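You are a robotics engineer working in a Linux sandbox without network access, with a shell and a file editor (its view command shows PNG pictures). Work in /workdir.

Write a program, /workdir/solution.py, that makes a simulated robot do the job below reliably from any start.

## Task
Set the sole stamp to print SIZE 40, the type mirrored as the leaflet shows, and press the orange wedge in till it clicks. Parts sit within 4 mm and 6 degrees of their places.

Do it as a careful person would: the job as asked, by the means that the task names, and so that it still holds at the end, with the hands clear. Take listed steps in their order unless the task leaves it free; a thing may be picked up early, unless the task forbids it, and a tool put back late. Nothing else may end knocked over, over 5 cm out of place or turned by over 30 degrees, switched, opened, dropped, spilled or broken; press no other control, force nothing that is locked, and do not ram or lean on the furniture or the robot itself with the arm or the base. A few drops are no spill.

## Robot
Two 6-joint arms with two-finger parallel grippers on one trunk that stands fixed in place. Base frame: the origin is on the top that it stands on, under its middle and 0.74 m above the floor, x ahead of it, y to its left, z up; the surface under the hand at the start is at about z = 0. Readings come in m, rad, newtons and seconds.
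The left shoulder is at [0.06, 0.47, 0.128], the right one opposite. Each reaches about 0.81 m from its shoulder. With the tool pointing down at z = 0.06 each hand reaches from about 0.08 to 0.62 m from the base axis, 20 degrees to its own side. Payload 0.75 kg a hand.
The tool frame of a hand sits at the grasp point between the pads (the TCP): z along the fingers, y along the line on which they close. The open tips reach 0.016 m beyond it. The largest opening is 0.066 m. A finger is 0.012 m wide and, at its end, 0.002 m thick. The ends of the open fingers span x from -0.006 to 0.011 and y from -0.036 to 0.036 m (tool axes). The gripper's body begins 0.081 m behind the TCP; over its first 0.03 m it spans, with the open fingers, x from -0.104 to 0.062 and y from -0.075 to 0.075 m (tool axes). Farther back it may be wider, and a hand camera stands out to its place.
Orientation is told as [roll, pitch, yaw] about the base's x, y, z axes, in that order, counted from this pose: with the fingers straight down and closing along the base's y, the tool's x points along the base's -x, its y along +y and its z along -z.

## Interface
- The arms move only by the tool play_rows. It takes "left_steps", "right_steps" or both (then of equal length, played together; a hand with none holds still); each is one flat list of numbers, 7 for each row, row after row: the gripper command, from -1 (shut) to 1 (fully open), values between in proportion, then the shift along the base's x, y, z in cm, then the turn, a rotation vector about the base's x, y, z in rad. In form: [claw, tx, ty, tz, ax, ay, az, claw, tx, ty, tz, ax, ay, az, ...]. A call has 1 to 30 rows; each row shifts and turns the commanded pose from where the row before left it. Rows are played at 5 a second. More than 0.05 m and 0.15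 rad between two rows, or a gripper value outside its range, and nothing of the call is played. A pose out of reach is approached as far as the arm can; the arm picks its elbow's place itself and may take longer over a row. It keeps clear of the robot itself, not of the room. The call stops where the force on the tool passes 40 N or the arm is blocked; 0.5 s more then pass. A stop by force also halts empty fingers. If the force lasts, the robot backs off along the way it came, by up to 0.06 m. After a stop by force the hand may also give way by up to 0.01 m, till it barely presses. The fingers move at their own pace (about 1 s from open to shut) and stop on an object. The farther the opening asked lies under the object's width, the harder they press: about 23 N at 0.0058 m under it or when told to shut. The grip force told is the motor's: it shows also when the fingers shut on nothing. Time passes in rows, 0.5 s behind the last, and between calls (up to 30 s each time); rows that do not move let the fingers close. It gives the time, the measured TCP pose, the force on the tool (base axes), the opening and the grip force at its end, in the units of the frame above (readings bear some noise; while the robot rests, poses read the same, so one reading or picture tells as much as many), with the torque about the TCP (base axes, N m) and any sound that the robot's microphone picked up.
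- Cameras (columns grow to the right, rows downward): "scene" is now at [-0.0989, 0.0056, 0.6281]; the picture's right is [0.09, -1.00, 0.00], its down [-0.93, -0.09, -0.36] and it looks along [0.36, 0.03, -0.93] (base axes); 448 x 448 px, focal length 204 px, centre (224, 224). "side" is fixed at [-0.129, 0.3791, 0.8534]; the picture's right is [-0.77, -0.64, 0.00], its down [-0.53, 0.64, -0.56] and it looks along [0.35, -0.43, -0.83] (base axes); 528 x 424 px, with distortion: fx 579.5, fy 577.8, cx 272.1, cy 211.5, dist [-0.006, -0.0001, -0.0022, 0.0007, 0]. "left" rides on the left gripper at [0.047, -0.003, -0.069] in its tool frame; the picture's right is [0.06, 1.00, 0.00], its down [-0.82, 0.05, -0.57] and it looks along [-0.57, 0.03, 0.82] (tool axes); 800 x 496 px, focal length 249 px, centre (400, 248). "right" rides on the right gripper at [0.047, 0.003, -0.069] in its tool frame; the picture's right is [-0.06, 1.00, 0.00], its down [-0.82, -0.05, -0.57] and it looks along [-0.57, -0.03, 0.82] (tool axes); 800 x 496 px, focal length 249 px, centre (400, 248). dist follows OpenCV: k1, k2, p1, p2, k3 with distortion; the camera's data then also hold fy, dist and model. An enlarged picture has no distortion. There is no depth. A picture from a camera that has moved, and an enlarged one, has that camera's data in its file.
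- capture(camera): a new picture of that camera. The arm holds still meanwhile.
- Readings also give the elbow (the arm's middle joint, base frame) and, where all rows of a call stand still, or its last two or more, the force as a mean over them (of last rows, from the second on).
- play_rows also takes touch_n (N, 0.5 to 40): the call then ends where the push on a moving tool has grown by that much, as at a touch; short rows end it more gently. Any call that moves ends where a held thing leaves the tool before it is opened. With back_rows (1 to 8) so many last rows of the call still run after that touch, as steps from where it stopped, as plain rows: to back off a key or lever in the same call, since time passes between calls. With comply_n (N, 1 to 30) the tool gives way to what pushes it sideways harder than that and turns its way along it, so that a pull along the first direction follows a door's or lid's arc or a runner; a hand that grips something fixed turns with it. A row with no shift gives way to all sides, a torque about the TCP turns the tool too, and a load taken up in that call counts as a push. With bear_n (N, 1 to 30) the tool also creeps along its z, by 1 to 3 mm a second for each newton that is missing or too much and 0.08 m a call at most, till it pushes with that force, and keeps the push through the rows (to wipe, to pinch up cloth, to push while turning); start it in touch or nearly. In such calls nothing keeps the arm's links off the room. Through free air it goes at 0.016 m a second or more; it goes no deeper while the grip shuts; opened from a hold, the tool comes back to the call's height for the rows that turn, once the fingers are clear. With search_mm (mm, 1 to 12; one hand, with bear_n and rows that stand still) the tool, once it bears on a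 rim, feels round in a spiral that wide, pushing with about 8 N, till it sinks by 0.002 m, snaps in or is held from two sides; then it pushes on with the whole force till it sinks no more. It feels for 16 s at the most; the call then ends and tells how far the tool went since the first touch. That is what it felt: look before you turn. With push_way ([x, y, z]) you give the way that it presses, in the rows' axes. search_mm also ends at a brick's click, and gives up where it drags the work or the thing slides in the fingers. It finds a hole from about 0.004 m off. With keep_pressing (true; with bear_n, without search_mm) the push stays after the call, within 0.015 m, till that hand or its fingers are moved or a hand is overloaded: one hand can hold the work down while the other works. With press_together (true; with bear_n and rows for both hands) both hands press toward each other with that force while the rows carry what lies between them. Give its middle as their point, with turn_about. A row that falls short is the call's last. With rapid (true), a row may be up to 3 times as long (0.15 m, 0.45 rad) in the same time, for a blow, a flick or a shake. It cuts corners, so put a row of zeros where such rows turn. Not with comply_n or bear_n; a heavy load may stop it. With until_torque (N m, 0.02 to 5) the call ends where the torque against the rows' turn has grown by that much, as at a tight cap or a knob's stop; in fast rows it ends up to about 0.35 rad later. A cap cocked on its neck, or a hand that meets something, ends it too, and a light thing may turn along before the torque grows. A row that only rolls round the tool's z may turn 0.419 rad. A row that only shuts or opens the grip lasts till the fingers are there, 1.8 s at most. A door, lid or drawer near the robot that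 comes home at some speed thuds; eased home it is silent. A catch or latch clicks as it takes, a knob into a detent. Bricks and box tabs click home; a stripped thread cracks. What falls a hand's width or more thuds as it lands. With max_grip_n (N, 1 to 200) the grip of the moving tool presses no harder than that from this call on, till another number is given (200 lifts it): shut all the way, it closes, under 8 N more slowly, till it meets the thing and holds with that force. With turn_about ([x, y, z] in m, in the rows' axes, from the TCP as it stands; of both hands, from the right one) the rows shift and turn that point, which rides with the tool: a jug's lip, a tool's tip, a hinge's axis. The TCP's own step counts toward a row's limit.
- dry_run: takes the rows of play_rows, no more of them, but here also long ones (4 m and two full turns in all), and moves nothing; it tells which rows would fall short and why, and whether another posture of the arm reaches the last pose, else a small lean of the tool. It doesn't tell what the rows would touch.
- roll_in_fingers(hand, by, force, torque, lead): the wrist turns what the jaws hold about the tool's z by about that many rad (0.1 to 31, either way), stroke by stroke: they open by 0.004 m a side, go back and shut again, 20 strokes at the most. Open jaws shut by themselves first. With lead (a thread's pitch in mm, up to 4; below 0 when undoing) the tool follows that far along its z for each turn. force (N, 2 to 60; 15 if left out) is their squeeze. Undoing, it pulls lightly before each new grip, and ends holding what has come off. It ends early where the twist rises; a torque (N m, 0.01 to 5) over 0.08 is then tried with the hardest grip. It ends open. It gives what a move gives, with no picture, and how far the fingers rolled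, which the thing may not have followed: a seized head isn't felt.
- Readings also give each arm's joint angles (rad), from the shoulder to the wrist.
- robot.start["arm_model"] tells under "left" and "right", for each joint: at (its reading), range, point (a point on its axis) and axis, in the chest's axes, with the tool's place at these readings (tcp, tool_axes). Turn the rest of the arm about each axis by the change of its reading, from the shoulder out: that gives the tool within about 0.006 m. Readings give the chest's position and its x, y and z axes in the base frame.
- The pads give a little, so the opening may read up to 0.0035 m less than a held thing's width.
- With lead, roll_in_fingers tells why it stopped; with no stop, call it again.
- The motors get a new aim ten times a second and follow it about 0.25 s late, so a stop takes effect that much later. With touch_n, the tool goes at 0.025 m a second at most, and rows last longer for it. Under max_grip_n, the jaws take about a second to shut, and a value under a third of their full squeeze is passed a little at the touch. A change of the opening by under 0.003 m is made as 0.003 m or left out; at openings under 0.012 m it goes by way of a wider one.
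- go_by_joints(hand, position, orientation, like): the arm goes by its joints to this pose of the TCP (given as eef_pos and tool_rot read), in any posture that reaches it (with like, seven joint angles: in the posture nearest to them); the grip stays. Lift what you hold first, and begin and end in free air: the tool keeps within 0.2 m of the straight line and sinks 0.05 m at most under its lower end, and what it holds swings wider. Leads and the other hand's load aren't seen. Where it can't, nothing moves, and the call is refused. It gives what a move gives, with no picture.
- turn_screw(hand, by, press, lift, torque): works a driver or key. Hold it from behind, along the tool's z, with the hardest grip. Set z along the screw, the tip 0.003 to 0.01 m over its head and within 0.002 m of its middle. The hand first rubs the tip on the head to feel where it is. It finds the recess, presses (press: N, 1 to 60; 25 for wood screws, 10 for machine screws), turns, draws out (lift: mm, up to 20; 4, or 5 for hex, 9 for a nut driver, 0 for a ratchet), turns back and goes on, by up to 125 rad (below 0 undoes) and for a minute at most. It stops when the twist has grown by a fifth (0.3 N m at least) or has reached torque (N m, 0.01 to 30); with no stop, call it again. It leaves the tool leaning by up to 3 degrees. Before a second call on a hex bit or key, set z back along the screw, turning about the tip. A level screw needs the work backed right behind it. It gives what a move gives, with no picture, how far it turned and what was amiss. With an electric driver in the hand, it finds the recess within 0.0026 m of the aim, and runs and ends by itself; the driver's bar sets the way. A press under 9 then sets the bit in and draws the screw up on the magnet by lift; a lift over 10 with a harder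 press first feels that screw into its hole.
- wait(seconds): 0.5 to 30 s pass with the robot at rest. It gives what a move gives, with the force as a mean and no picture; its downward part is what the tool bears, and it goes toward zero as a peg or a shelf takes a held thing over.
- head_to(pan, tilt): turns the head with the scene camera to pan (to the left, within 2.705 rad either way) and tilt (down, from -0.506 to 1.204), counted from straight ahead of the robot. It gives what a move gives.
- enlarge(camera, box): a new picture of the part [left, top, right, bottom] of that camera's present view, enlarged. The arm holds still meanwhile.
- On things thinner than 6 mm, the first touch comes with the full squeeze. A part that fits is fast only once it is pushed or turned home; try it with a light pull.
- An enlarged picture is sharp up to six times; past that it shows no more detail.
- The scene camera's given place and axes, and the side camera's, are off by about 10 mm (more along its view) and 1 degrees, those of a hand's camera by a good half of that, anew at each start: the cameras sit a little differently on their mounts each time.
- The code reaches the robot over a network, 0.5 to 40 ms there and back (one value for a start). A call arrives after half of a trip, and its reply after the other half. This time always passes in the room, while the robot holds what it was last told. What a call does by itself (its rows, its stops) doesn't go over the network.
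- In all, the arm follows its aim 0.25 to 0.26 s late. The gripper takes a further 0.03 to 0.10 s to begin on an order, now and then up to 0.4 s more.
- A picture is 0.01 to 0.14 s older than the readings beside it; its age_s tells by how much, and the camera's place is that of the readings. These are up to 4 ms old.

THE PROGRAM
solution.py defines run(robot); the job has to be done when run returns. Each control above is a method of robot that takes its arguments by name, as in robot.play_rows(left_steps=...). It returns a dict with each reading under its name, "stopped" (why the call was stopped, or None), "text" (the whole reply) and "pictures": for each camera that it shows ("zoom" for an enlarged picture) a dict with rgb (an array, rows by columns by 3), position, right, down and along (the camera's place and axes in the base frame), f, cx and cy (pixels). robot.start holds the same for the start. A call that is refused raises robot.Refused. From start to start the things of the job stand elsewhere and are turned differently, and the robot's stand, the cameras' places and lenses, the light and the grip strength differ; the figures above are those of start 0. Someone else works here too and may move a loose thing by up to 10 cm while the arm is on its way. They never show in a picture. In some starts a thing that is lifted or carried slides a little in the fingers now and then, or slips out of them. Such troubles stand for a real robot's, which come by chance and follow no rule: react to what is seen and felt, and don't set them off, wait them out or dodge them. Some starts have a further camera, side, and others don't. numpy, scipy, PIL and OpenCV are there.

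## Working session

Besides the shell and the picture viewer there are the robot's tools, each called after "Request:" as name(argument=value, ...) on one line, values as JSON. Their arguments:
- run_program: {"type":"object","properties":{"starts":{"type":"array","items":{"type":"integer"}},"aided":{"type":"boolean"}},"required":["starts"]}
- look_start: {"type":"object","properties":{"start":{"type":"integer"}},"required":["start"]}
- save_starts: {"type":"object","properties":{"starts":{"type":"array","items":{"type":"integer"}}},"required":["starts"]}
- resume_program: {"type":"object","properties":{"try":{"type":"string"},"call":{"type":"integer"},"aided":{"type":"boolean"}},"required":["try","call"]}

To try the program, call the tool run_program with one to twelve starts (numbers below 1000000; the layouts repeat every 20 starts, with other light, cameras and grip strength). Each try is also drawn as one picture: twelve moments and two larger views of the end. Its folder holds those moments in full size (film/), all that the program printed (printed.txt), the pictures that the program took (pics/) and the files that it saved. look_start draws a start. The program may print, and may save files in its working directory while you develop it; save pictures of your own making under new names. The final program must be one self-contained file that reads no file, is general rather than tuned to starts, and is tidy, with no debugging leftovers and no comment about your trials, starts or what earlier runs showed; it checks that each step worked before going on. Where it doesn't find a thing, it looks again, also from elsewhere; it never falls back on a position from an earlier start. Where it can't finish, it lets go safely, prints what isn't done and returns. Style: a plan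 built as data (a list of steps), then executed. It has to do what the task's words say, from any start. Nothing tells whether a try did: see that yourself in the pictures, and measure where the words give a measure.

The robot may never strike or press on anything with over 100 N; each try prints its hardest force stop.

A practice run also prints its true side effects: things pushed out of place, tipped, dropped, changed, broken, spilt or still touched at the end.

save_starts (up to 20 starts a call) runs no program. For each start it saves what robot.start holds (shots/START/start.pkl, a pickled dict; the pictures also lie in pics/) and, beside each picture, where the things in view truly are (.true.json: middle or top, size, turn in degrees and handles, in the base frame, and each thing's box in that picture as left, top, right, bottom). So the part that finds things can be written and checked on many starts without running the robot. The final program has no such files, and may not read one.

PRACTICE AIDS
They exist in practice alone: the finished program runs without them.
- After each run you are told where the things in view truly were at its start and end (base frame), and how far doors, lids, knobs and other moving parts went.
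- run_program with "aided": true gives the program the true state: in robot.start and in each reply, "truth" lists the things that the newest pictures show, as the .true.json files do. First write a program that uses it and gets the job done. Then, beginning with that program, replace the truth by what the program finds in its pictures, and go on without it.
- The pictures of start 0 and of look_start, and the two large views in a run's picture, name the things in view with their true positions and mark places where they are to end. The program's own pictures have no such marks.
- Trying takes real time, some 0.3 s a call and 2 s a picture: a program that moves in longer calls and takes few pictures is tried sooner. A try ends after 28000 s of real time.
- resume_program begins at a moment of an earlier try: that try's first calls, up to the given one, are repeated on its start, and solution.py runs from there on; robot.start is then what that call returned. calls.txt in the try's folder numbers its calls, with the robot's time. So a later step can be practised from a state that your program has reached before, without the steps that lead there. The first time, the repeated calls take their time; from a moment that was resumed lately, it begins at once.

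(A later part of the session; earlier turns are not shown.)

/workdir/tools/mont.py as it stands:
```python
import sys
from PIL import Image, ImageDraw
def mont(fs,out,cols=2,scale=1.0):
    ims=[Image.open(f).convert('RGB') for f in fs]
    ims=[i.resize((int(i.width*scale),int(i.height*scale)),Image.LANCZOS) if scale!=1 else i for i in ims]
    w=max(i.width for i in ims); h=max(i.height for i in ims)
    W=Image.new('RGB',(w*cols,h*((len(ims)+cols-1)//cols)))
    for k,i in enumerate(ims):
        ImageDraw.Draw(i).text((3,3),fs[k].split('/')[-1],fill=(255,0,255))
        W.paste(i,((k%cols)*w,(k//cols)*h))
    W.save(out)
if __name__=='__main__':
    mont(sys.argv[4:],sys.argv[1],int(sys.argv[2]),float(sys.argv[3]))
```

```bash
cd /workdir; head -48 runs/004_start0/printed.txt; python3 tools/mont.py /tmp/a.png 2 1 runs/004_start0/pics/*zoom.png
```

```text
mv err mm [ 2.9 -0.7 -0.6] deg [ 0.3  0.2 -0. ] p [242.9 199.3 249.4] F [4.0, -6.0, 3.1] None 1.2
mv err mm [ 1.1 -2.8 -2.9] deg [-0.3  0.2  0.1] p [ 251.1 -102.8  147.1] F [5.3, 8.5, 1.2] None 2.7
mv err mm [-0.4  5.8 -1.7] deg [0.5 1.3 0.8] p [249.6 105.8 198.3] F [-4.2, 7.1, -2.5] None 6.2
mv err mm [-2.   0.4 -4.6] deg [ 0.9  0.9 -1.1] p [248.  100.4 195.4] F [5.2, -5.8, 1.1] None 8.3
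mv err mm [-4.5 -4.6 -2.3] deg [-0.5  1.6 -0. ] p [ 245.5 -104.6  147.7] F [-2.6, -4.2, -3.4] None 10.7
mv err mm [-4.4 -4.7  1.2] deg [-0.6  1.9 -0.1] p [ 245.6 -104.7  151.2] F [-4.1, -8.3, -2.9] None 12.3
mv err mm [-3.2  0.9 -0.3] deg [-0.2  0.  -0.8] p [236.8 300.9 249.7] F [-3.7, 2.1, -4.4] None 16.0
mv err mm [-0.2 -8.5  0. ] deg [-0.3  0.1 -0.1] p [249.8  -8.5  80. ] F [-2.7, -10.4, -1.4] None 19.4
wait err mm [-0.8 -7.8  0. ] deg [-0.3  0.1 -0.1] p [249.2  -7.8  80. ] F [-3.7, -9.6, -1.1] None 20.9
wait err mm [-0.8 -7.6  0.1] deg [-0.3  0.1 -0.1] p [249.2  -7.6  80.1] F [-3.1, -9.0, -1.1] None 22.4
wait err mm [-0.9 -7.3  0.1] deg [-0.2  0.1 -0.1] p [249.1  -7.3  80.1] F [-2.2, -9.0, -1.1] None 23.9
ax0 +1 err mm [-2.5 -7.1 -0.3] deg [-0.3  0.1 -0.1] p [249.   -7.1  79.7] F [-4.1, -10.9, -1.3] None 24.6
ax0 +1 err mm [-3.8 -6.6 -0.7] deg [-0.3  0.1 -0.1] p [249.2  -6.6  79.3] F [-5.0, -11.1, -1.2] None 25.3
ax0 +1 err mm [-4.5 -5.6 -0.3] deg [-0.3  0.  -0.1] p [250.   -5.6  79.7] F [-3.0, -6.6, 0.7] None 26.1
ax0 +1 err mm [-5.2 -4.5 -0.6] deg [ 0.1 -0.2 -0.1] p [250.8  -4.5  79.4] F [-1.2, -2.0, 0.2] None 26.8
ax0 +1 err mm [-5.8 -5.2 -0.3] deg [-0.1 -0.2 -0. ] p [251.7  -5.2  79.7] F [-4.8, -9.2, -0.6] None 27.5
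ax0 +1 err mm [-5.6 -5.4 -0.3] deg [-0.1 -0.2 -0. ] p [253.4  -5.4  79.7] F [-5.2, -10.6, -1.2] None 28.2
ax0 +1 err mm [-6.7 -5.5 -0.5] deg [-0.1 -0.2 -0. ] p [253.8  -5.5  79.5] F [-5.0, -9.7, -1.7] None 28.9
ax0 +1 err mm [-6.4 -5.4 -0.4] deg [-0.1 -0.2 -0. ] p [255.6  -5.4  79.6] F [-5.1, -10.0, -1.5] None 29.7
ax0 -1 err mm [-4.8 -5.4 -0.4] deg [-0.1 -0.2 -0. ] p [255.7  -5.4  79.6] F [-4.1, -7.6, -0.4] None 30.4
ax0 -1 err mm [-3.3 -5.4 -0.3] deg [-0.1 -0.2 -0. ] p [255.7  -5.4  79.7] F [-0.6, -2.7, 0.5] None 31.1
ax0 -1 err mm [-1.7 -5.3 -0.3] deg [-0.1 -0.2 -0. ] p [255.8  -5.3  79.7] F [-1.9, -5.0, -0.2] None 31.8
ax0 -1 err mm [-0.2 -5.1 -0.4] deg [-0.  -0.2 -0.1] p [255.8  -5.1  79.6] F [0.2, 0.3, 1.1] None 32.5
ax0 -1 err mm [ 0.7 -4.6 -0.4] deg [ 0.1 -0.2 -0.2] p [255.2  -4.6  79.6] F [1.9, 3.5, 1.5] None 33.2
ax0 -1 err mm [ 0.9 -4.8 -1.5] deg [-0.  -0.2 -0.2] p [253.9  -4.8  78.5] F [3.5, 6.3, 1.3] None 33.9
ax0 -1 err mm [ 2.2 -4.8 -1.6] deg [-0.  -0.2 -0.2] p [253.7  -4.8  78.4] F [3.4, 7.5, 1.1] None 34.6
ax0 -1 err mm [ 1.3 -5.1 -3.3] deg [-0.2 -0.1 -0.2] p [251.3  -5.1  76.7] F [3.7, 8.3, 0.9] None 35.3
ax1 +1 err mm [ 1.2 -6.6 -3.3] deg [-0.2 -0.1 -0.2] p [251.2  -5.1  76.7] F [0.5, -2.4, -1.3] None 36.0
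ax1 +1 err mm [ 0.4 -8.3 -3.3] deg [-0.4 -0.1 -0.2] p [250.4  -5.3  76.7] F [-1.8, -7.1, -1.8] None 36.8
ax1 +1 err mm [ 0.6 -8.1 -0.5] deg [-0.1 -0.2 -0.2] p [250.6  -3.6  79.5] F [-3.6, -11.0, -1.5] None 37.5
ax1 +1 err mm [ 0.7 -7.8 -0.2] deg [-0.1 -0.2 -0.2] p [250.7  -1.8  79.8] F [-3.7, -10.8, -1.4] None 38.2
ax1 +1 err mm [-0.1 -8.8  0.1] deg [-0.1 -0.2 -0.2] p [249.9  -1.3  80.1] F [-3.7, -11.8, -1.0] None 38.9
ax1 +1 err mm [ 0.5 -7.8 -0.3] deg [-0.1 -0.2 -0.2] p [250.5   1.2  79.7] F [-4.1, -11.0, -1.5] None 39.6
ax1 +1 err mm [-0.4 -7.6  0.1] deg [-0.1 -0.2 -0.2] p [249.6   2.9  80.1] F [-3.8, -10.9, -0.5] None 40.3
ax1 +1 err mm [ 0.1 -7.9 -0.2] deg [-0.1 -0.2 -0.2] p [250.1   4.1  79.8] F [-3.7, -10.6, -0.3] None 41.0
ax1 -1 err mm [ 0.2 -6.  -0.3] deg [-0.  -0.2 -0.2] p [250.2   4.5  79.7] F [-0.3, -0.8, 1.3] None 41.7
ax1 -1 err mm [ 0.3 -4.2 -0.4] deg [ 0.1 -0.2 -0.2] p [250.3   4.8  79.6] F [1.3, 3.3, 1.6] None 42.4
ax1 -1 err mm [-0.3 -3.7 -2.7] deg [-0.1 -0.2 -0.2] p [249.7   3.8  77.3] F [3.3, 7.4, 1.6] None 43.1
ax1 -1 err mm [-1.1 -3.8 -5.7] deg [-0.4 -0.1 -0.2] p [248.9   2.2  74.3] F [3.1, 9.4, 0.4] None 43.8
ax1 -1 err mm [-1.5 -3.5 -7.9] deg [-0.6  0.  -0.2] p [248.5   1.   72.1] F [3.5, 11.1, -1.0] None 44.6
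ax1 -1 err mm [-2.  -3.9 -9.2] deg [-0.7  0.1 -0.2] p [248.   -0.9  70.8] F [4.8, 13.1, 0.4] None 45.3
ax1 -1 err mm [-2.3 -3.2 -9.2] deg [-0.7  0.1 -0.2] p [247.7  -1.7  70.8] F [4.8, 12.3, -0.6] None 46.0
ax1 -1 err mm [-2.8 -3.  -8.9] deg [-0.7  0.  -0.2] p [247.2  -3.   71.1] F [4.5, 12.5, -0.6] None 46.7
ax2 +1 err mm [-2.8 -3.1 -9.7] deg [-0.7  0.  -0.2] p [247.2  -3.1  71.8] F [3.1, 10.0, -1.5] None 47.4
ax2 +1 err mm [ -3.   -3.7 -10. ] deg [-0.8  0.1 -0.2] p [247.   -3.7  73. ] F [2.7, 8.3, -2.0] None 48.1
ax2 +1 err mm [ -3.   -4.2 -10.3] deg [-0.7  0.  -0.2] p [247.   -4.2  74.2] F [3.2, 10.2, -1.8] None 48.8
ax2 +1 err mm [ -3.9  -5.8 -11.4] deg [-1.2  0.2 -0.2] p [246.1  -5.8  74.6] F [-0.2, 2.5, -3.6] None 49.5
ax2 +1 err mm [ -4.   -6.3 -12.5] deg [-1.3  0.3 -0.1] p [246.   -6.3  75. ] F [0.7, 1.1, -4.5] None 50.2
```

View /tmp/a.png

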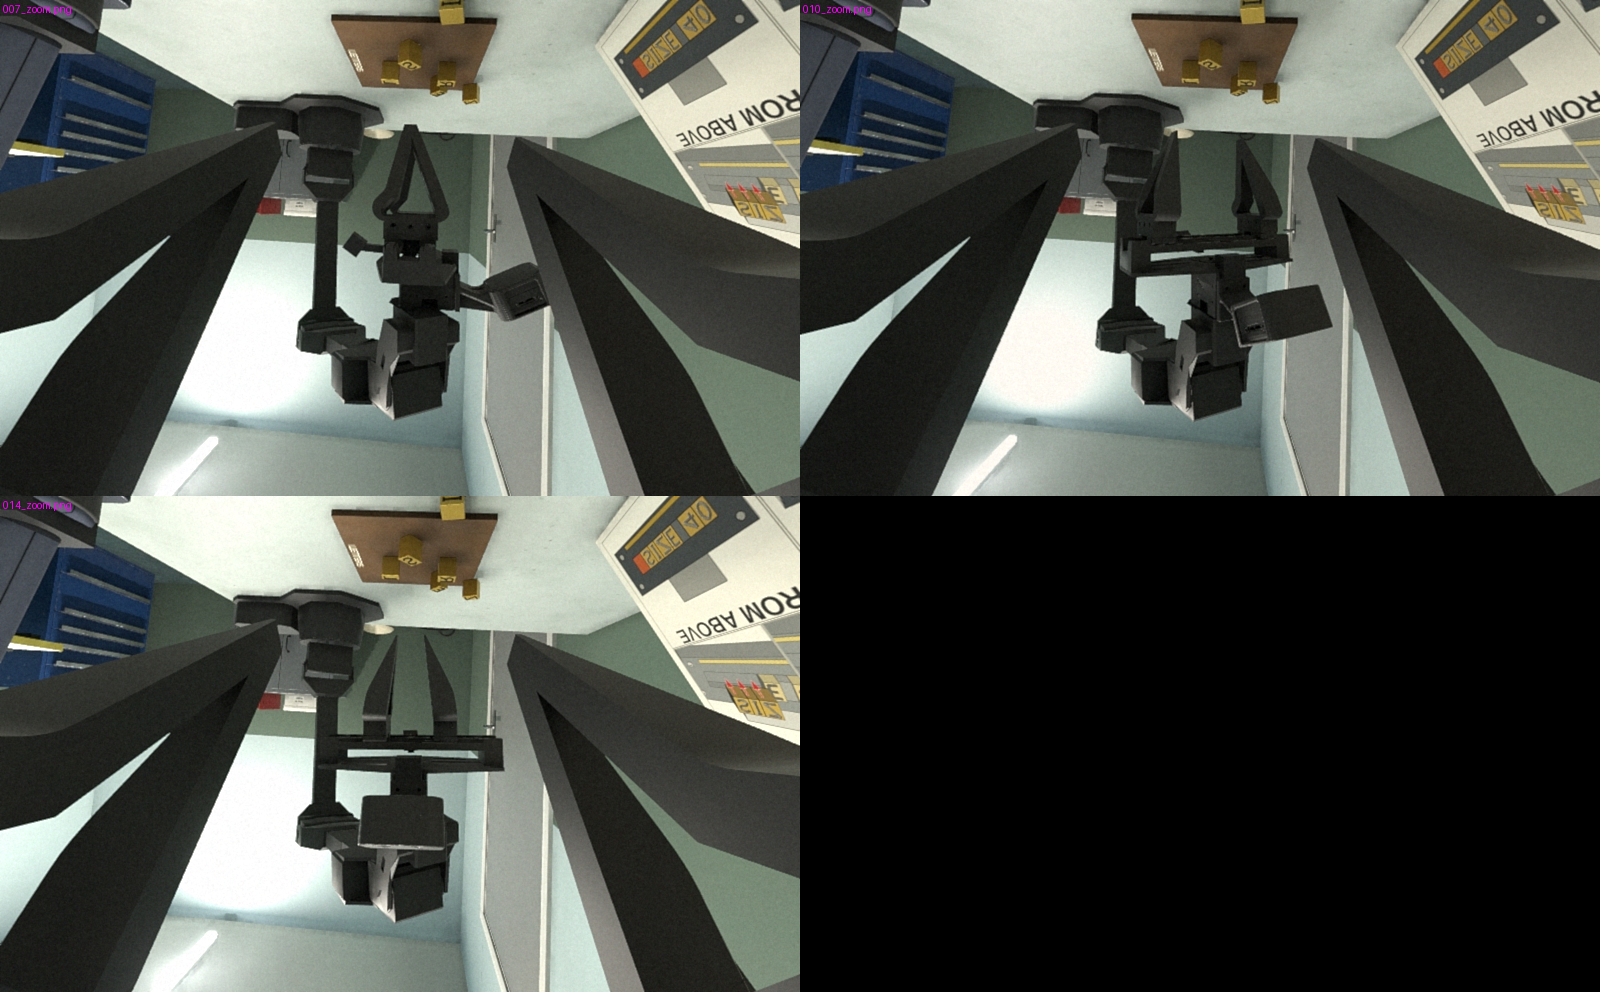

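```bash
cd /workdir; mkdir -p src exp; cat > exp/base.py <<'EOF'
import numpy as np, pickle
from scipy.spatial.transform import Rotation as Rot
R0=np.diag([-1.,1,-1])
def Rz(a): c,s=np.cos(a),np.sin(a); return np.array([[c,-s,0],[s,c,0],[0,0,1.]])
def Ry(a): c,s=np.cos(a),np.sin(a); return np.array([[c,0,s],[0,1.,0],[-s,0,c]])
def Rx(a): c,s=np.cos(a),np.sin(a); return np.array([[1.,0,0],[0,c,-s],[0,s,c]])
def wrap(a): return (a+np.pi)%(2*np.pi)-np.pi
SH={'left':np.array([0.06,0.47,0.128]),'right':np.array([0.06,-0.47,0.128])}
SG={'left':-1,'right':1}
UP=np.array([0.05955,0,0.3]); FO=0.3; HA=0.1997
def fk(h,a):
    Ra=Rz(a[0]); Rb=Ra@Ry(a[1]); Rc=Rb@Ry(a[2]); R=Rc@Rz(a[3])@Ry(a[4])@Rz(a[5])
    return SH[h]+Rb@UP+Rc[:,2]*FO+R[:,2]*HA,R
def ik(h,p,R,near=None):
    w=p-R[:,2]*HA-SH[h]; a0=np.arctan2(w[1],w[0]); r=np.hypot(w[0],w[1]); d=np.linalg.norm(w)
    L=np.linalg.norm(UP); b=np.arctan2(UP[0],UP[2])
    c=(d*d-L*L-FO*FO)/(2*L*FO)
    if abs(c)>1: return None
    e=np.arccos(c); a2=e+b
    a1=np.arctan2(r,w[2])-np.arctan2(FO*np.sin(e),L+FO*np.cos(e))-b
    M=(Rz(a0)@Ry(a1+a2)).T@R
    a4=np.arccos(np.clip(M[2,2],-1,1)); a3=np.arctan2(M[1,2],M[0,2]); a5=np.arctan2(M[2,1],-M[2,0])
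    s=[np.array([a0,a1,a2,a3,a4,a5]),np.array([a0,a1,a2,wrap(a3+np.pi),-a4,wrap(a5+np.pi)])]
    if near is None: return s[0]
    return min(s,key=lambda x:np.abs(x-near).sum())
def rpose(r,h): return np.array(r[h+'_eef_pos']),Rot.from_euler('xyz',r[h+'_tool_rot']).as_matrix()@R0
def rq(r,h):
    q=r[h+'_joint angles']; s=SG[h]; return np.array([s*q[0],q[1],q[3],s*q[4],q[5],s*q[6]])
class Dev:
    def __init__(s,robot):
        s.robot=robot; s.r=robot.start; s.log=[]; s.n=0
        s.cmd={h:rpose(s.r,h) for h in SH}; s.qc={h:ik(h,*s.cmd[h],rq(s.r,h)) for h in SH}; s.g={h:1.0 for h in SH}
        s.add('start',{},s.r)
    def add(s,name,kw,r,tag=None):
        d={k:v for k,v in r.items() if k!='pictures'}
        d['pictures']={c:{k:v for k,v in p.items() if k!='rgb'} for c,p in r.get('pictures',{}).items()}
        s.log.append(dict(n=s.n,name=name,kw=kw,r=d,qc={h:s.qc[h].copy() for h in SH},tag=tag))
    def call(s,name,tag=None,**kw):
        r=getattr(s.robot,name)(**kw); s.n+=1
        if 'left_eef_pos' in r: s.r=r
        s.add(name,kw,r,tag); return r
    def save(s): pickle.dump(s.log,open('log.pkl','wb'))
    def path(s,h,qs,g=None,tag=None,**kw):
        if g is not None: s.g[h]=g
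        for k in range(0,len(qs),30):
            rows=[]
            for q in qs[k:k+30]:
                p,R=fk(h,q); p0,Ra=s.cmd[h]
                rows+=[s.g[h]]+list((p-p0)*100)+list(Rot.from_matrix(R@Ra.T).as_rotvec())
                s.cmd[h]=(p,R); s.qc[h]=np.array(q)
            r=s.call('play_rows',tag=tag,**{h+'_steps':rows},**kw)
            if r['stopped']: print('STOP',r['stopped'])
        return r
    def toq(s,h,q,g=None,tag=None,hold=0,**kw):
        q0=s.qc[h]
        for n in range(1,200):
            qs=[q0+(q-q0)*k/n for k in range(n+1)]; P=[fk(h,x) for x in qs]
            if all(np.linalg.norm(a[0]-b[0])<0.035 and Rot.from_matrix(a[1]@b[1].T).magnitude()<0.14 for a,b in zip(P,P[1:])): break
        return s.path(h,qs[1:]+[q]*hold,g,tag,**kw)
    def to(s,h,p,R,**kw): return s.toq(h,ik(h,np.array(p,float),R,s.qc[h]),**kw)
    def qm(s,h): return ik(h,*rpose(s.r,h),rq(s.r,h))
    def zoom(s,h,P,k,tag=None):
        pic=s.robot.start['pictures'][h]; p0,Ra=rpose(s.robot.start,h); p,R=rpose(s.r,h)
        P=Ra@(R.T@(np.array(P)-p))+p0
        d=P-pic['position']; z=d@pic['along']
        u,v=pic['cx']+pic['f']*(d@pic['right'])/z, pic['cy']+pic['f']*(d@pic['down'])/z
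        w,hh=400/k,248/k
        u=min(max(u,w),800-w); v=min(max(v,hh),496-hh)
        return s.call('enlarge',tag=tag,camera=h,box=[u-w,v-hh,u+w,v+hh])
def tool(yaw,pitch=0,roll=0): return Rz(yaw)@Ry(pitch)@Rx(roll)@R0
EOF
cat > exp/e1.py <<'EOF'
def run(robot):
    D=Dev(robot); rng=np.random.default_rng(0)
    hc=[np.array(t['centre']) for t in robot.start['truth'] if t['name']=='type holder'][0]
    D.to('left',(0.2,0.35,0.25),tool(0)); D.to('right',(0.2,-0.35,0.25),tool(0))
    for h in('right','left'):
        s=SG[h]
        for g in (1,0.3,-0.3,-1,1):
            D.path(h,[D.qc[h]]*6,g=g)
            D.call('enlarge',tag='finger',camera=h,box=[280,130,520,279])
        D.to(h,hc+(0,0,0.2),tool(s*0.9))
        k=0
        yaws=np.linspace(-2.2,2.2,14)
        for yaw in yaws:
            for t in range(200):
                R=tool(s*1.0+yaw,rng.uniform(-0.5,0.5),rng.uniform(-0.15,0.15))
                cam=hc+(0,0,0.014)-(R@np.array([np.sin(a:=rng.uniform(-0.1,0.15)),0,np.cos(a)]))*rng.uniform(0.17,0.24)
                p=cam-R@np.array([0.047,0,-0.069])
                q=ik(h,p,R,D.qc[h])
                if q is not None and q[2]>0.6 and 0.4<q[4]<2.1 and abs(q[5])<2.9 and p[2]>0.1 and p[0]<hc[0]+0.09 and p[0]>0.17: break
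            else: continue
            D.toq(h,q,hold=2); D.zoom(h,hc,1.5,tag='holder')
        D.to(h,hc+(0,0,0.2),tool(s*0.9))
        q0=ik(h,hc+(0.05,0,0.1),tool(0),D.qc[h]); D.toq(h,q0,hold=2)
        if h=='right':
          for j in range(6):
            for k,v in enumerate([1,2,3,4,5,6,5,4,3,2,1,0,-1,-2,-3,-4,-5,-6,-4,-2,0]):
                q=q0.copy(); q[j]+=v*[0.005,0.005,0.007,0.012,0.012,0.012][j]
                D.path(h,[q],tag=('step',j))
                if k in(5,7,9,11,13,15,17,20): D.zoom(h,hc,1.5,tag=('stepholder',j))
        D.to(h,hc+(0,0,0.2),tool(0))
        D.to(h,(0.2,-s*0.35,0.25),tool(0))
    D.save()
EOF
cat exp/base.py exp/e1.py > solution.py
```

```text
(no output)
```

Request:
run_program(starts=[0,5], aided=true)

```text
start 0: the program ran to its end; ended at 197 s after 262 calls; force stops 0; side effects: none; picture: runs/005_start0/film.png
truly, at the start (base frame, m): type holder middle [0.247, 0.021, 0.014], turned -174.0 degrees; letter z type middle [0.318, -0.286, 0.021], turned -66.0 degrees; letter s type middle [0.232, -0.171, 0.021], turned -139.0 degrees; letter e type middle [0.269, -0.257, 0.021], turned -38.0 degrees; letter i type middle [0.273, -0.114, 0.006], turned -82.0 degrees; figure four type middle [0.272, 0.352, 0.013], turned -26.0 degrees; figure nought type middle [0.317, 0.337, 0.008], turned 158.0 degrees; type spacer middle [0.238, 0.239, 0.02], turned -95.0 degrees; lock wedge middle [0.313, 0.164, 0.016], turned -11.0 degrees; figure seven type middle [0.277, 0.22, 0.021], turned -90.0 degrees; letter r type middle [0.277, -0.22, 0.021], turned -90.0 degrees; figure three type middle [0.205, 0.274, 0.021], turned -90.0 degrees; figure board middle [0.235, 0.22, 0.004], turned -90.0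 degrees; letter l type middle [0.205, -0.22, 0.021], turned -90.0 degrees; letter board middle [0.235, -0.22, 0.004], turned -90.0 degrees; stamp leaflet middle [0.499, 0.051, 0.133], turned -81.0 degrees
truly, at the end (base frame, m): type holder middle [0.247, 0.021, 0.014], turned -174.0 degrees; letter z type middle [0.318, -0.286, 0.021], turned -66.0 degrees; letter s type middle [0.232, -0.171, 0.021], turned -139.0 degrees; letter e type middle [0.269, -0.257, 0.021], turned -38.0 degrees; letter i type middle [0.273, -0.114, 0.006], turned -82.0 degrees; figure four type middle [0.272, 0.352, 0.013], turned -26.0 degrees; figure nought type middle [0.317, 0.337, 0.008], turned 158.0 degrees; type spacer middle [0.238, 0.239, 0.02], turned -95.0 degrees; lock wedge middle [0.313, 0.164, 0.016], turned -11.0 degrees; figure three type middle [0.205, 0.274, 0.021], turned -90.0 degrees; letter l type middle [0.205, -0.22, 0.021], turned -90.0 degrees; figure seven type middle [0.277, 0.22, 0.021], turned -90.0 degrees; letter r type middle [0.277, -0.22, 0.021], turned -90.0 degrees; figure board middle [0.235, 0.22, 0.004], turned -90.0 degrees; letter board middle [0.235, -0.22, 0.004], turned -90.0 degrees

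start 5: the program ran to its end; ended at 208 s after 262 calls; force stops 0; side effects: none; picture: runs/005_start5/film.png
truly, at the start (base frame, m): type holder middle [0.237, 0.006, 0.014], turned 151.0 degrees; letter z type middle [0.228, -0.187, 0.021], turned -95.0 degrees; letter s type middle [0.279, -0.297, 0.021], turned 172.0 degrees; letter e type middle [0.319, -0.201, 0.021], turned 80.0 degrees; letter i type middle [0.159, -0.18, 0.021], turned 123.0 degrees; figure four type middle [0.262, 0.348, 0.013], turned 169.0 degrees; figure nought type middle [0.307, 0.277, 0.021], turned -51.0 degrees; type spacer middle [0.171, 0.334, 0.005], turned 124.0 degrees; lock wedge middle [0.151, 0.217, 0.016], turned -152.0 degrees; stamp leaflet middle [0.476, 0.106, 0.133], turned -85.0 degrees; figure seven type middle [0.277, 0.22, 0.021], turned -90.0 degrees; figure board middle [0.235, 0.22, 0.004], turned -90.0 degrees; letter r type middle [0.277, -0.22, 0.021], turned -90.0 degrees; figure three type middle [0.205, 0.274, 0.021], turned -90.0 degrees; letter l type middle [0.205, -0.22, 0.021], turned -90.0 degrees; letter board middle [0.235, -0.22, 0.004], turned -90.0 degrees
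truly, at the end (base frame, m): type holder middle [0.237, 0.006, 0.014], turned 151.0 degrees; letter z type middle [0.228, -0.187, 0.021], turned -95.0 degrees; letter s type middle [0.279, -0.297, 0.021], turned 172.0 degrees; letter e type middle [0.319, -0.201, 0.021], turned 80.0 degrees; letter i type middle [0.159, -0.18, 0.021], turned 123.0 degrees; figure four type middle [0.262, 0.348, 0.013], turned 169.0 degrees; figure nought type middle [0.307, 0.277, 0.021], turned -51.0 degrees; type spacer middle [0.171, 0.334, 0.005], turned 124.0 degrees; lock wedge middle [0.151, 0.217, 0.016], turned -152.0 degrees; figure three type middle [0.205, 0.274, 0.021], turned -90.0 degrees; letter l type middle [0.205, -0.22, 0.021], turned -90.0 degrees; figure seven type middle [0.277, 0.22, 0.021], turned -90.0 degrees; letter r type middle [0.277, -0.22, 0.021], turned -90.0 degrees; figure board middle [0.235, 0.22, 0.004], turned -90.0 degrees; letter board middle [0.235, -0.22, 0.004], turned -90.0 degrees; stamp leaflet middle [0.476, 0.106, 0.133], turned -85.0 degrees
```

```bash
cd /workdir; ls runs
```

```text
002_start0
003_start0
004_start0
005_start0
005_start5
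```

```bash
cd /workdir; ls runs/005_start0; cat > /tmp/a.py <<'EOF'
import sys; sys.path.insert(0,'exp')
from base import *
np.set_printoptions(precision=1,suppress=True,linewidth=200)
L=pickle.load(open(sys.argv[1]+'/log.pkl','rb'))
for e in L:
    if e['name']=='play_rows' and (e['tag'] is None):
        h=[k for k in e['kw'] if k.endswith('steps')][0][:-6]
        r=e['r']; qj=rq(r,h); qm=ik(h,*rpose(r,h),qj)
        print(e['n'],h[0],np.degrees(qm),'meas-cmd mrad',(qm-e['qc'][h])*1000,'ik-joint',(qm-qj)*1000,r[h+'_finger_gap'])
for j in range(6):
    print('joint',j)
    E=[e for e in L if e['tag']==('step',j)]
    q0=E[-1]['qc']['right']
    Q=np.array([ik('right',*rpose(e['r'],'right'),q0)-q0 for e in E])*1000
    C=np.array([e['qc']['right']-q0 for e in E])*1000
    print(' cmd',C[:,j]); print(' mea',Q[:,j]); print(' err',Q[:,j]-C[:,j]); print(' other range',Q.max(0)-Q.min(0))
EOF
python3 /tmp/a.py runs/005_start0; python3 /tmp/a.py runs/005_start5 | grep -A4 ^joint | grep -E 'joint|err'
```

```text
calls.txt
film
film.png
log.pkl
pics
printed.txt
solution.py
1 l [-40.6 -32.8 114.3  -0.2  98.  -40.6] meas-cmd mrad [  0.8   3.2 -25.2  -2.7  14.4   0.4] ik-joint [-0.9 -1.   0.2  0.3 -1.2 -1.2] 0.066
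2 r [ 40.2 -33.2 114.3   0.3  98.4  40.3] meas-cmd mrad [ -6.2  -5.  -25.2   5.8  21.4  -5.3] ik-joint [-0.6 -1.2  0.2 -1.2 -1.2  1.3] 0.066
3 r [ 40.2 -33.3 114.5   0.4  98.4  40.3] meas-cmd mrad [ -6.4  -6.7 -21.8   6.4  20.5  -5.4] ik-joint [ 0.2 -1.   0.7 -0.6 -0.1  1.2] 0.066
5 r [ 40.2 -33.4 114.6   0.4  98.4  40.2] meas-cmd mrad [ -6.2  -8.  -20.3   6.4  20.3  -7.2] ik-joint [ 0.4 -0.2  0.1 -0.6 -0.3  1.4] 0.043
7 r [ 40.  -33.4 114.6   0.5  98.4  39.8] meas-cmd mrad [-10.9  -7.9 -19.7   8.5  20.5 -13.6] ik-joint [-0.2 -0.1  0.7 -0.5 -0.1  0. ] 0.023
9 r [ 40.  -33.4 114.7   0.5  98.3  40. ] meas-cmd mrad [-10.5  -8.3 -18.4   8.5  19.6 -11.2] ik-joint [ 0.1 -0.5 -0.  -0.5 -0.9  1.4] 0.0
11 r [ 39.8 -33.4 114.7   0.6  98.3  39.7] meas-cmd mrad [-14.   -8.4 -17.7  10.6  20.  -16.5] ik-joint [ 1.6 -0.6 -1.2  0.6  0.4  1.2] 0.066
13 r [ 68.8  39.4  33.3   1.  107.9  18.3] meas-cmd mrad [ -5.4 -30.6  63.4  17.5 -23.6  12. ] ik-joint [ 0.5 -0.8  1.5  0.5 -1.9  0.9] 0.066
14 r [ 62.6  28.7  70.6   7.2  80.1 129.4] meas-cmd mrad [ 15.8  14.2   0.9 -26.2   8.9  12.8] ik-joint [ 0.8  0.4 -0.5 -0.7  0.7  1.3] 0.066
16 r [53.1 14.9 87.5 15.8 68.1 99.6] meas-cmd mrad [ 11.4   3.2   7.1 -24.4  -0.   28.3] ik-joint [ 0.4 -0.3  0.2 -2.8 -0.1  2.7] 0.066
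18 r [60.7 24.6 75.8  1.9 72.3 90.9] meas-cmd mrad [ -0.8 -19.6  34.1 -10.1 -10.3  11.4] ik-joint [-0.2  0.7  0.1 -1.5  0.1 -0.1] 0.066
20 r [56.7 41.5 44.  10.5 96.2 68.7] meas-cmd mrad [  6.7 -23.2  46.8  -7.3 -22.3   4.5] ik-joint [-0.2 -0.1 -1.4  0.6  0.4 -0.5] 0.066
22 r [ 74.6  25.1  71.4 -17.9  72.8  68.5] meas-cmd mrad [-1.2 12.5  3.1  5.4 -0.3 -5.1] ik-joint [ 0.6  0.4 -2.4  0.3  1.1  0.1] 0.066
24 r [65.7 29.  59.4  1.9 83.  37.2] meas-cmd mrad [  0.5 -13.5  28.9   5.3  -9.4   3.6] ik-joint [ 0.9 -1.6  1.1 -2.1 -2.   0.4] 0.066
26 r [67.9 19.9 80.4 -2.1 56.6 20.3] meas-cmd mrad [-11.3  12.9   3.2  24.5   5.2 -14.2] ik-joint [-1.2 -1.1  3.1  1.1 -2.5  0.2] 0.066
28 r [66.2 43.7 41.1  6.2 93.5 -0.3] meas-cmd mrad [-1.3 -4.7 13.7 18.9  9.5  4. ] ik-joint [-0.2 -0.2 -0.2 -1.5 -0.2  0.4] 0.066
30 r [ 71.7  35.5  50.3  -2.3  89.5 -14.2] meas-cmd mrad [-11.9  30.1 -19.8  25.2  24.   -5.2] ik-joint [ 0.1 -0.7  0.7  0.4 -1.6  0.8] 0.066
32 r [ 64.6  34.6  48.   10.9  93.9 -40. ] meas-cmd mrad [ -3.8  41.9 -26.3  20.1  43.2   6.9] ik-joint [ 0.6 -0.2 -0.4 -1.2 -1.4  1.5] 0.066
34 r [ 72.6  31.9  51.2   3.   89.5 -51.5] meas-cmd mrad [ -7.8  44.5 -46.7  19.9  50.1   1.9] ik-joint [-0.8 -1.8  3.4  1.  -3.3  1.3] 0.066
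36 r [ 76.2  37.5  40.5   0.4  99.7 -67.7] meas-cmd mrad [-10.1  35.3 -62.1  18.2  68.4   2.4] ik-joint [-0.4  0.7  1.1  1.3 -1.6  1.2] 0.066
38 r [ 60.8  49.7  31.9  26.1 109.7 -97.1] meas-cmd mrad [ -0.5  37.3 -61.5   8.2  62.8  30.5] ik-joint [-0.6  1.3 -0.8  0.7  1.3 -0.2] 0.066
40 r [  71.2   35.3   49.7    8.7  100.6 -110.5] meas-cmd mrad [ -0.6  51.5 -59.4  -0.4  66.7  11.1] ik-joint [-0.8 -0.3  1.1  0.7 -2.3  0.6] 0.066
42 r [ 69.2  41.1  29.9   0.9 109.5  17.1] meas-cmd mrad [ 0.2 -0.8  4.4 15.9  4.4 -8.5] ik-joint [-0.9 -0.   1.5 -1.1 -1.9  1.4] 0.066
43 r [64.6 41.4 47.8 -0.  90.5 64.1] meas-cmd mrad [  6.9 -11.5   7.1  -0.1  -0.1  -2.1] ik-joint [ 1.  -0.2 -0.1 -2.1 -0.6 -0. ] 0.066
218 r [ 68.9  42.   29.6   0.  109.2  68.8] meas-cmd mrad [-4.5 15.5 -0.1  0.6 -0.1 -6.4] ik-joint [-0.6 -1.8  2.  -1.4 -1.4  1.5] 0.066
219 r [ 40.  -33.2 114.3   0.5  98.4  40. ] meas-cmd mrad [-10.5  -4.9 -25.9   8.   21.5 -11.3] ik-joint [ 2.1 -1.1 -0.5 -1.  -1.1  1.3] 0.066
220 l [-40.1 -33.2 115.   -0.2  97.9 -40.1] meas-cmd mrad [  9.   -4.6 -13.9  -4.1  12.5   8.5] ik-joint [ 2.4 -0.9 -0.5 -1.1 -1.1  1.8] 0.066
222 l [-40.1 -33.2 115.   -0.2  97.9 -40.1] meas-cmd mrad [  9.   -4.6 -13.9  -4.1  12.5   8.5] ik-joint [ 2.4 -0.9 -0.5 -1.1 -0.1  1.8] 0.043
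224 l [-40.1 -33.2 115.   -0.2  97.9 -40.1] meas-cmd mrad [  9.   -4.7 -13.6  -4.1  12.2   8.5] ik-joint [ 2.4 -0.9 -0.2 -1.1 -0.4 -0.2] 0.023
226 l [-40.1 -33.2 115.   -0.2  97.9 -40.1] meas-cmd mrad [  9.   -4.7 -13.6  -4.1  12.2   8.5] ik-joint [ 2.4 -0.9 -0.2 -1.1 -0.4 -0.2] 0.0
228 l [-40.1 -33.2 115.   -0.2  97.9 -40.1] meas-cmd mrad [  9.   -4.7 -13.6  -4.1  12.2   8.5] ik-joint [ 2.4 -0.9 -0.2 -1.1 -0.4 -0.2] 0.066
230 l [-66.9  26.6  55.   -0.4  98.9 -16. ] meas-cmd mrad [  8.9 -10.4  16.4  -7.4   1.3  -2.2] ik-joint [ 0.7 -0.4  1.3  1.6 -0.1 -0.4] 0.066
231 l [-67.5  34.   54.5 -10.7 102.8 114.3] meas-cmd mrad [  6.5  25.7 -48.8  -1.2  47.8 -14.5] ik-joint [ 0.5  0.7  0.1  0.3  0.7 -0.8] 0.066
233 l [-59.8  36.9  47.9 -20.7 105.8 101.3] meas-cmd mrad [  1.3  30.2 -37.8  -4.7  46.9  -5.8] ik-joint [ 1.1 -1.9  2.2 -0.7 -1.  -0.5] 0.066
235 l [-81.9  38.   51.7  15.2  98.5  64.1] meas-cmd mrad [  9.4   9.6 -17.  -19.1  23.9  14. ] ik-joint [-0.7 -1.1  2.7 -0.3 -3.5 -0.7] 0.066
237 l [-75.3  37.9  51.7   2.2  92.9  50.5] meas-cmd mrad [  4.7  12.6 -10.3 -19.3  28.9  13.3] ik-joint [-0.1  0.9  0.1  1.   0.4 -0.2] 0.066
239 l [-70.8  21.2  71.2   1.7  81.4  35.1] meas-cmd mrad [  7.2  33.8 -18.4 -19.6  22.   19.8] ik-joint [ 0.4 -0.1 -0.3 -0.4 -1.  -0.6] 0.066
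241 l [-70.7  24.5  70.5   3.1  79.8  15.6] meas-cmd mrad [  5.4   0.5   7.1 -19.9   8.4  18.7] ik-joint [-0.8  0.9  0.1  0.5  0.3 -1.8] 0.066
243 l [-69.8   6.   96.    3.5  55.4  -3.7] meas-cmd mrad [  1.8  14.7  -1.1 -20.7   7.8  28.1] ik-joint [-0.4 -0.4 -1.   1.7 -0.8 -2.3] 0.066
245 l [-66.2  27.5  56.9   0.4  89.3 -17.7] meas-cmd mrad [  0.8  -9.5  30.1 -11.8 -12.4  14.5] ik-joint [ 0.1 -0.2 -0.6  1.2 -1.  -1.1] 0.066
247 l [-63.8  24.3  65.6   1.3  79.5 -34.5] meas-cmd mrad [-2.9 20.2  8.4 -5.6 -9.4  9.2] ik-joint [-0.7  1.3 -1.9 -0.1 -0.6 -1.6] 0.066
249 l [-53.9  39.6  41.3 -13.  103.6 -48.2] meas-cmd mrad [  0.7  -8.9  28.1   2.9 -14.3   7.5] ik-joint [-0.5  1.8 -1.9  0.1  0.9 -0.9] 0.066
251 l [-61.2  32.9  56.7  -2.7  93.9 -71.7] meas-cmd mrad [  1.   17.8  12.2   3.9 -10.6   4.5] ik-joint [-0.7 -1.3  3.3 -0.3 -2.4 -1.1] 0.066
253 l [-57.5  17.7  80.5  -1.3  75.7 -86.7] meas-cmd mrad [-7.9 17.3  5.4  8.3 -6.8  0.6] ik-joint [ 0.5 -1.2  1.3  0.7 -1.4 -1. ] 0.066
255 l [ -69.    20.6   77.6   12.6   82.7 -119.4] meas-cmd mrad [-4.1 -2.1  8.  15.1  6.1 -3. ] ik-joint [-1.2  0.2  0.5  2.   0.4 -2. ] 0.066
257 l [ -58.4   17.5   87.6   -3.5   75.4 -125.9] meas-cmd mrad [-12.3  25.6 -12.8  23.   16.8 -12.7] ik-joint [-0.4  0.9 -2.3  0.3  1.9 -0.9] 0.066
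259 l [-66.7  26.6  55.4  -0.9  98.5 -15.9] meas-cmd mrad [ 11.4 -10.2  24.2 -15.   -5.7  -0.8] ik-joint [ 1.2 -0.2  2.1  1.  -2.1 -1. ] 0.066
260 l [-62.7  31.5  66.    0.2  82.1 -61.9] meas-cmd mrad [ -9.5 -11.6  19.    3.9 -15.2   4. ] ik-joint [-0.6  1.1 -0.3  0.9 -0.  -1.1] 0.066
261 l [-67.2  28.5  55.    0.3  98.2 -67. ] meas-cmd mrad [  2.7  22.5  17.    4.5 -11.    6.3] ik-joint [-0.5  0.6 -0.1  1.5  1.6 -0.8] 0.066
262 l [-40.8 -33.  114.9  -0.   97.5 -40.8] meas-cmd mrad [ -4.2  -1.4 -14.5  -0.7   6.1  -4.3] ik-joint [-0.8 -0.7  0.9  1.3 -0.5 -0.9] 0.066
joint 0
 cmd [  5.  10.  15.  20.  25.  30.  25.  20.  15.  10.   5.   0.  -5. -10. -15. -20. -25. -30. -20. -10.   0.]
 mea [  6.3   6.3   8.7  14.9  21.2  24.8  24.9  25.   21.4  17.5  12.8   6.4   3.1  -3.7  -4.2 -13.9 -17.6 -21.4 -21.3 -15.3  -4.7]
 err [ 1.3 -3.7 -6.3 -5.1 -3.8 -5.2 -0.1  5.   6.4  7.5  7.8  6.4  8.1  6.3 10.8  6.1  7.4  8.6 -1.3 -5.3 -4.7]
 other range [46.3  5.1 13.6  6.3 19.   3.4]
joint 1
 cmd [  5.  10.  15.  20.  25.  30.  25.  20.  15.  10.   5.   0.  -5. -10. -15. -20. -25. -30. -20. -10.   0.]
 mea [-11.8 -12.8  -9.9  -7.4   4.5   9.3   7.9  11.4  11.8   9.7  10.1   6.7   5.5  -2.5  -3.9 -17.  -16.6 -28.2 -27.3 -28.9 -19.1]
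 err [-16.8 -22.8 -24.9 -27.4 -20.5 -20.7 -17.1  -8.6  -3.2  -0.3   5.1   6.7  10.5   7.5  11.1   3.    8.4   1.8  -7.3 -18.9 -19.1]
 other range [ 2.9 40.7 10.1  7.4 17.2  3.2]
joint 2
 cmd [  7.  14.  21.  28.  35.  42.  35.  28.  21.  14.   7.   0.  -7. -14. -21. -28. -35. -42. -28. -14.   0.]
 mea [40.7 43.9 58.7 65.6 66.6 72.3 76.7 77.  69.  57.2 50.3 44.2 32.9 29.7 24.5 24.7  7.5 -0.8  3.2 18.8 34.3]
 err [33.7 29.9 37.7 37.6 31.6 30.3 41.7 49.  48.  43.2 43.3 44.2 39.9 43.7 45.5 52.7 42.5 41.2 31.2 32.8 34.3]
 other range [ 1.6  4.  77.8  6.1 11.5  6.7]
joint 3
 cmd [ 12.  24.  36.  48.  60.  72.  60.  48.  36.  24.  12.   0. -12. -24. -36. -48. -60. -72. -48. -24.   0.]
 mea [  8.   19.3  34.   46.1  57.8  70.2  65.3  47.   40.2  25.9  15.2   1.8 -10.8 -15.7 -35.3 -47.  -51.5 -69.3 -46.  -27.7  -3.6]
 err [-4.  -4.7 -2.  -1.9 -2.2 -1.8  5.3 -1.   4.2  1.9  3.2  1.8  1.2  8.3  0.7  1.   8.5  2.7  2.  -3.7 -3.6]
 other range [  0.9   3.1   6.  139.5  12.1   2.1]
joint 4
 cmd [ 12.  24.  36.  48.  60.  72.  60.  48.  36.  24.  12.   0. -12. -24. -36. -48. -60. -72. -48. -24.   0.]
 mea [ -2.4  -1.5   6.   25.   38.3  39.3  50.   39.6  25.7   8.1   2.4 -10.9 -30.8 -36.3 -53.2 -61.7 -70.4 -91.3 -69.2 -45.4 -18.9]
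 err [-14.4 -25.5 -30.  -23.  -21.7 -32.7 -10.   -8.4 -10.3 -15.9  -9.6 -10.9 -18.8 -12.3 -17.2 -13.7 -10.4 -19.3 -21.2 -21.4 -18.9]
 other range [  1.1   4.5  12.7   5.9 141.3   2.2]
joint 5
 cmd [ 12.  24.  36.  48.  60.  72.  60.  48.  36.  24.  12.   0. -12. -24. -36. -48. -60. -72. -48. -24.   0.]
 mea [  4.3  22.1  30.6  46.6  60.1  67.4  69.7  56.5  45.8  35.   22.5  12.6  -2.5 -13.5 -27.7 -43.5 -46.9 -66.  -54.1 -28.1  -5.2]
 err [-7.7 -1.9 -5.4 -1.4  0.1 -4.6  9.7  8.5  9.8 11.  10.5 12.6  9.5 10.5  8.3  4.5 13.1  6.  -6.1 -4.1 -5.2]
 other range [  1.5   3.8   8.7   9.6  14.8 135.6]
joint 0
 err [-1.  -5.3 -3.  -3.2 -4.6 -5.4 -0.1  5.   4.   4.7  3.9  5.9  3.8  5.2  6.7  4.6  4.   8.1 -2.5 -3.9 -3.5]
joint 1
 err [-17.5 -17.5 -21.6 -20.3 -25.  -24.3 -19.2 -14.2  -9.6  -4.6   0.7   6.6   6.7   8.9   5.1   3.9   6.6   6.   -2.  -13.2 -24.1]
joint 2
 err [25.5 33.2 26.5 23.8 26.1 32.5 38.8 45.9 46.5 41.2 45.6 48.2 39.1 42.3 29.7 37.8 32.1 30.8 38.2 28.8 20.2]
joint 3
 err [-9.9 -2.5 -4.7 -8.5 -5.7 -7.3 -1.2  1.5 -0.4 -1.  -1.6 -1.8 -0.9 -1.1 -1.2 -0.3 -0.4 -0.5 -4.9 -6.5 -5.7]
joint 4
 err [-21.1 -17.4 -15.4 -19.7 -17.5 -22.4 -12.6  -5.   -9.   -8.7 -10.6 -20.9  -9.6 -15.3 -15.4 -16.  -10.6  -9.8 -26.  -19.  -15.9]
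joint 5
 err [-4.1  1.6 -1.9 -1.5 -2.4  2.8 14.1 16.6  8.   7.2  5.7  6.6  8.3  6.4  6.4  4.4  1.5  8.   0.3 -4.8 -0.9]
```

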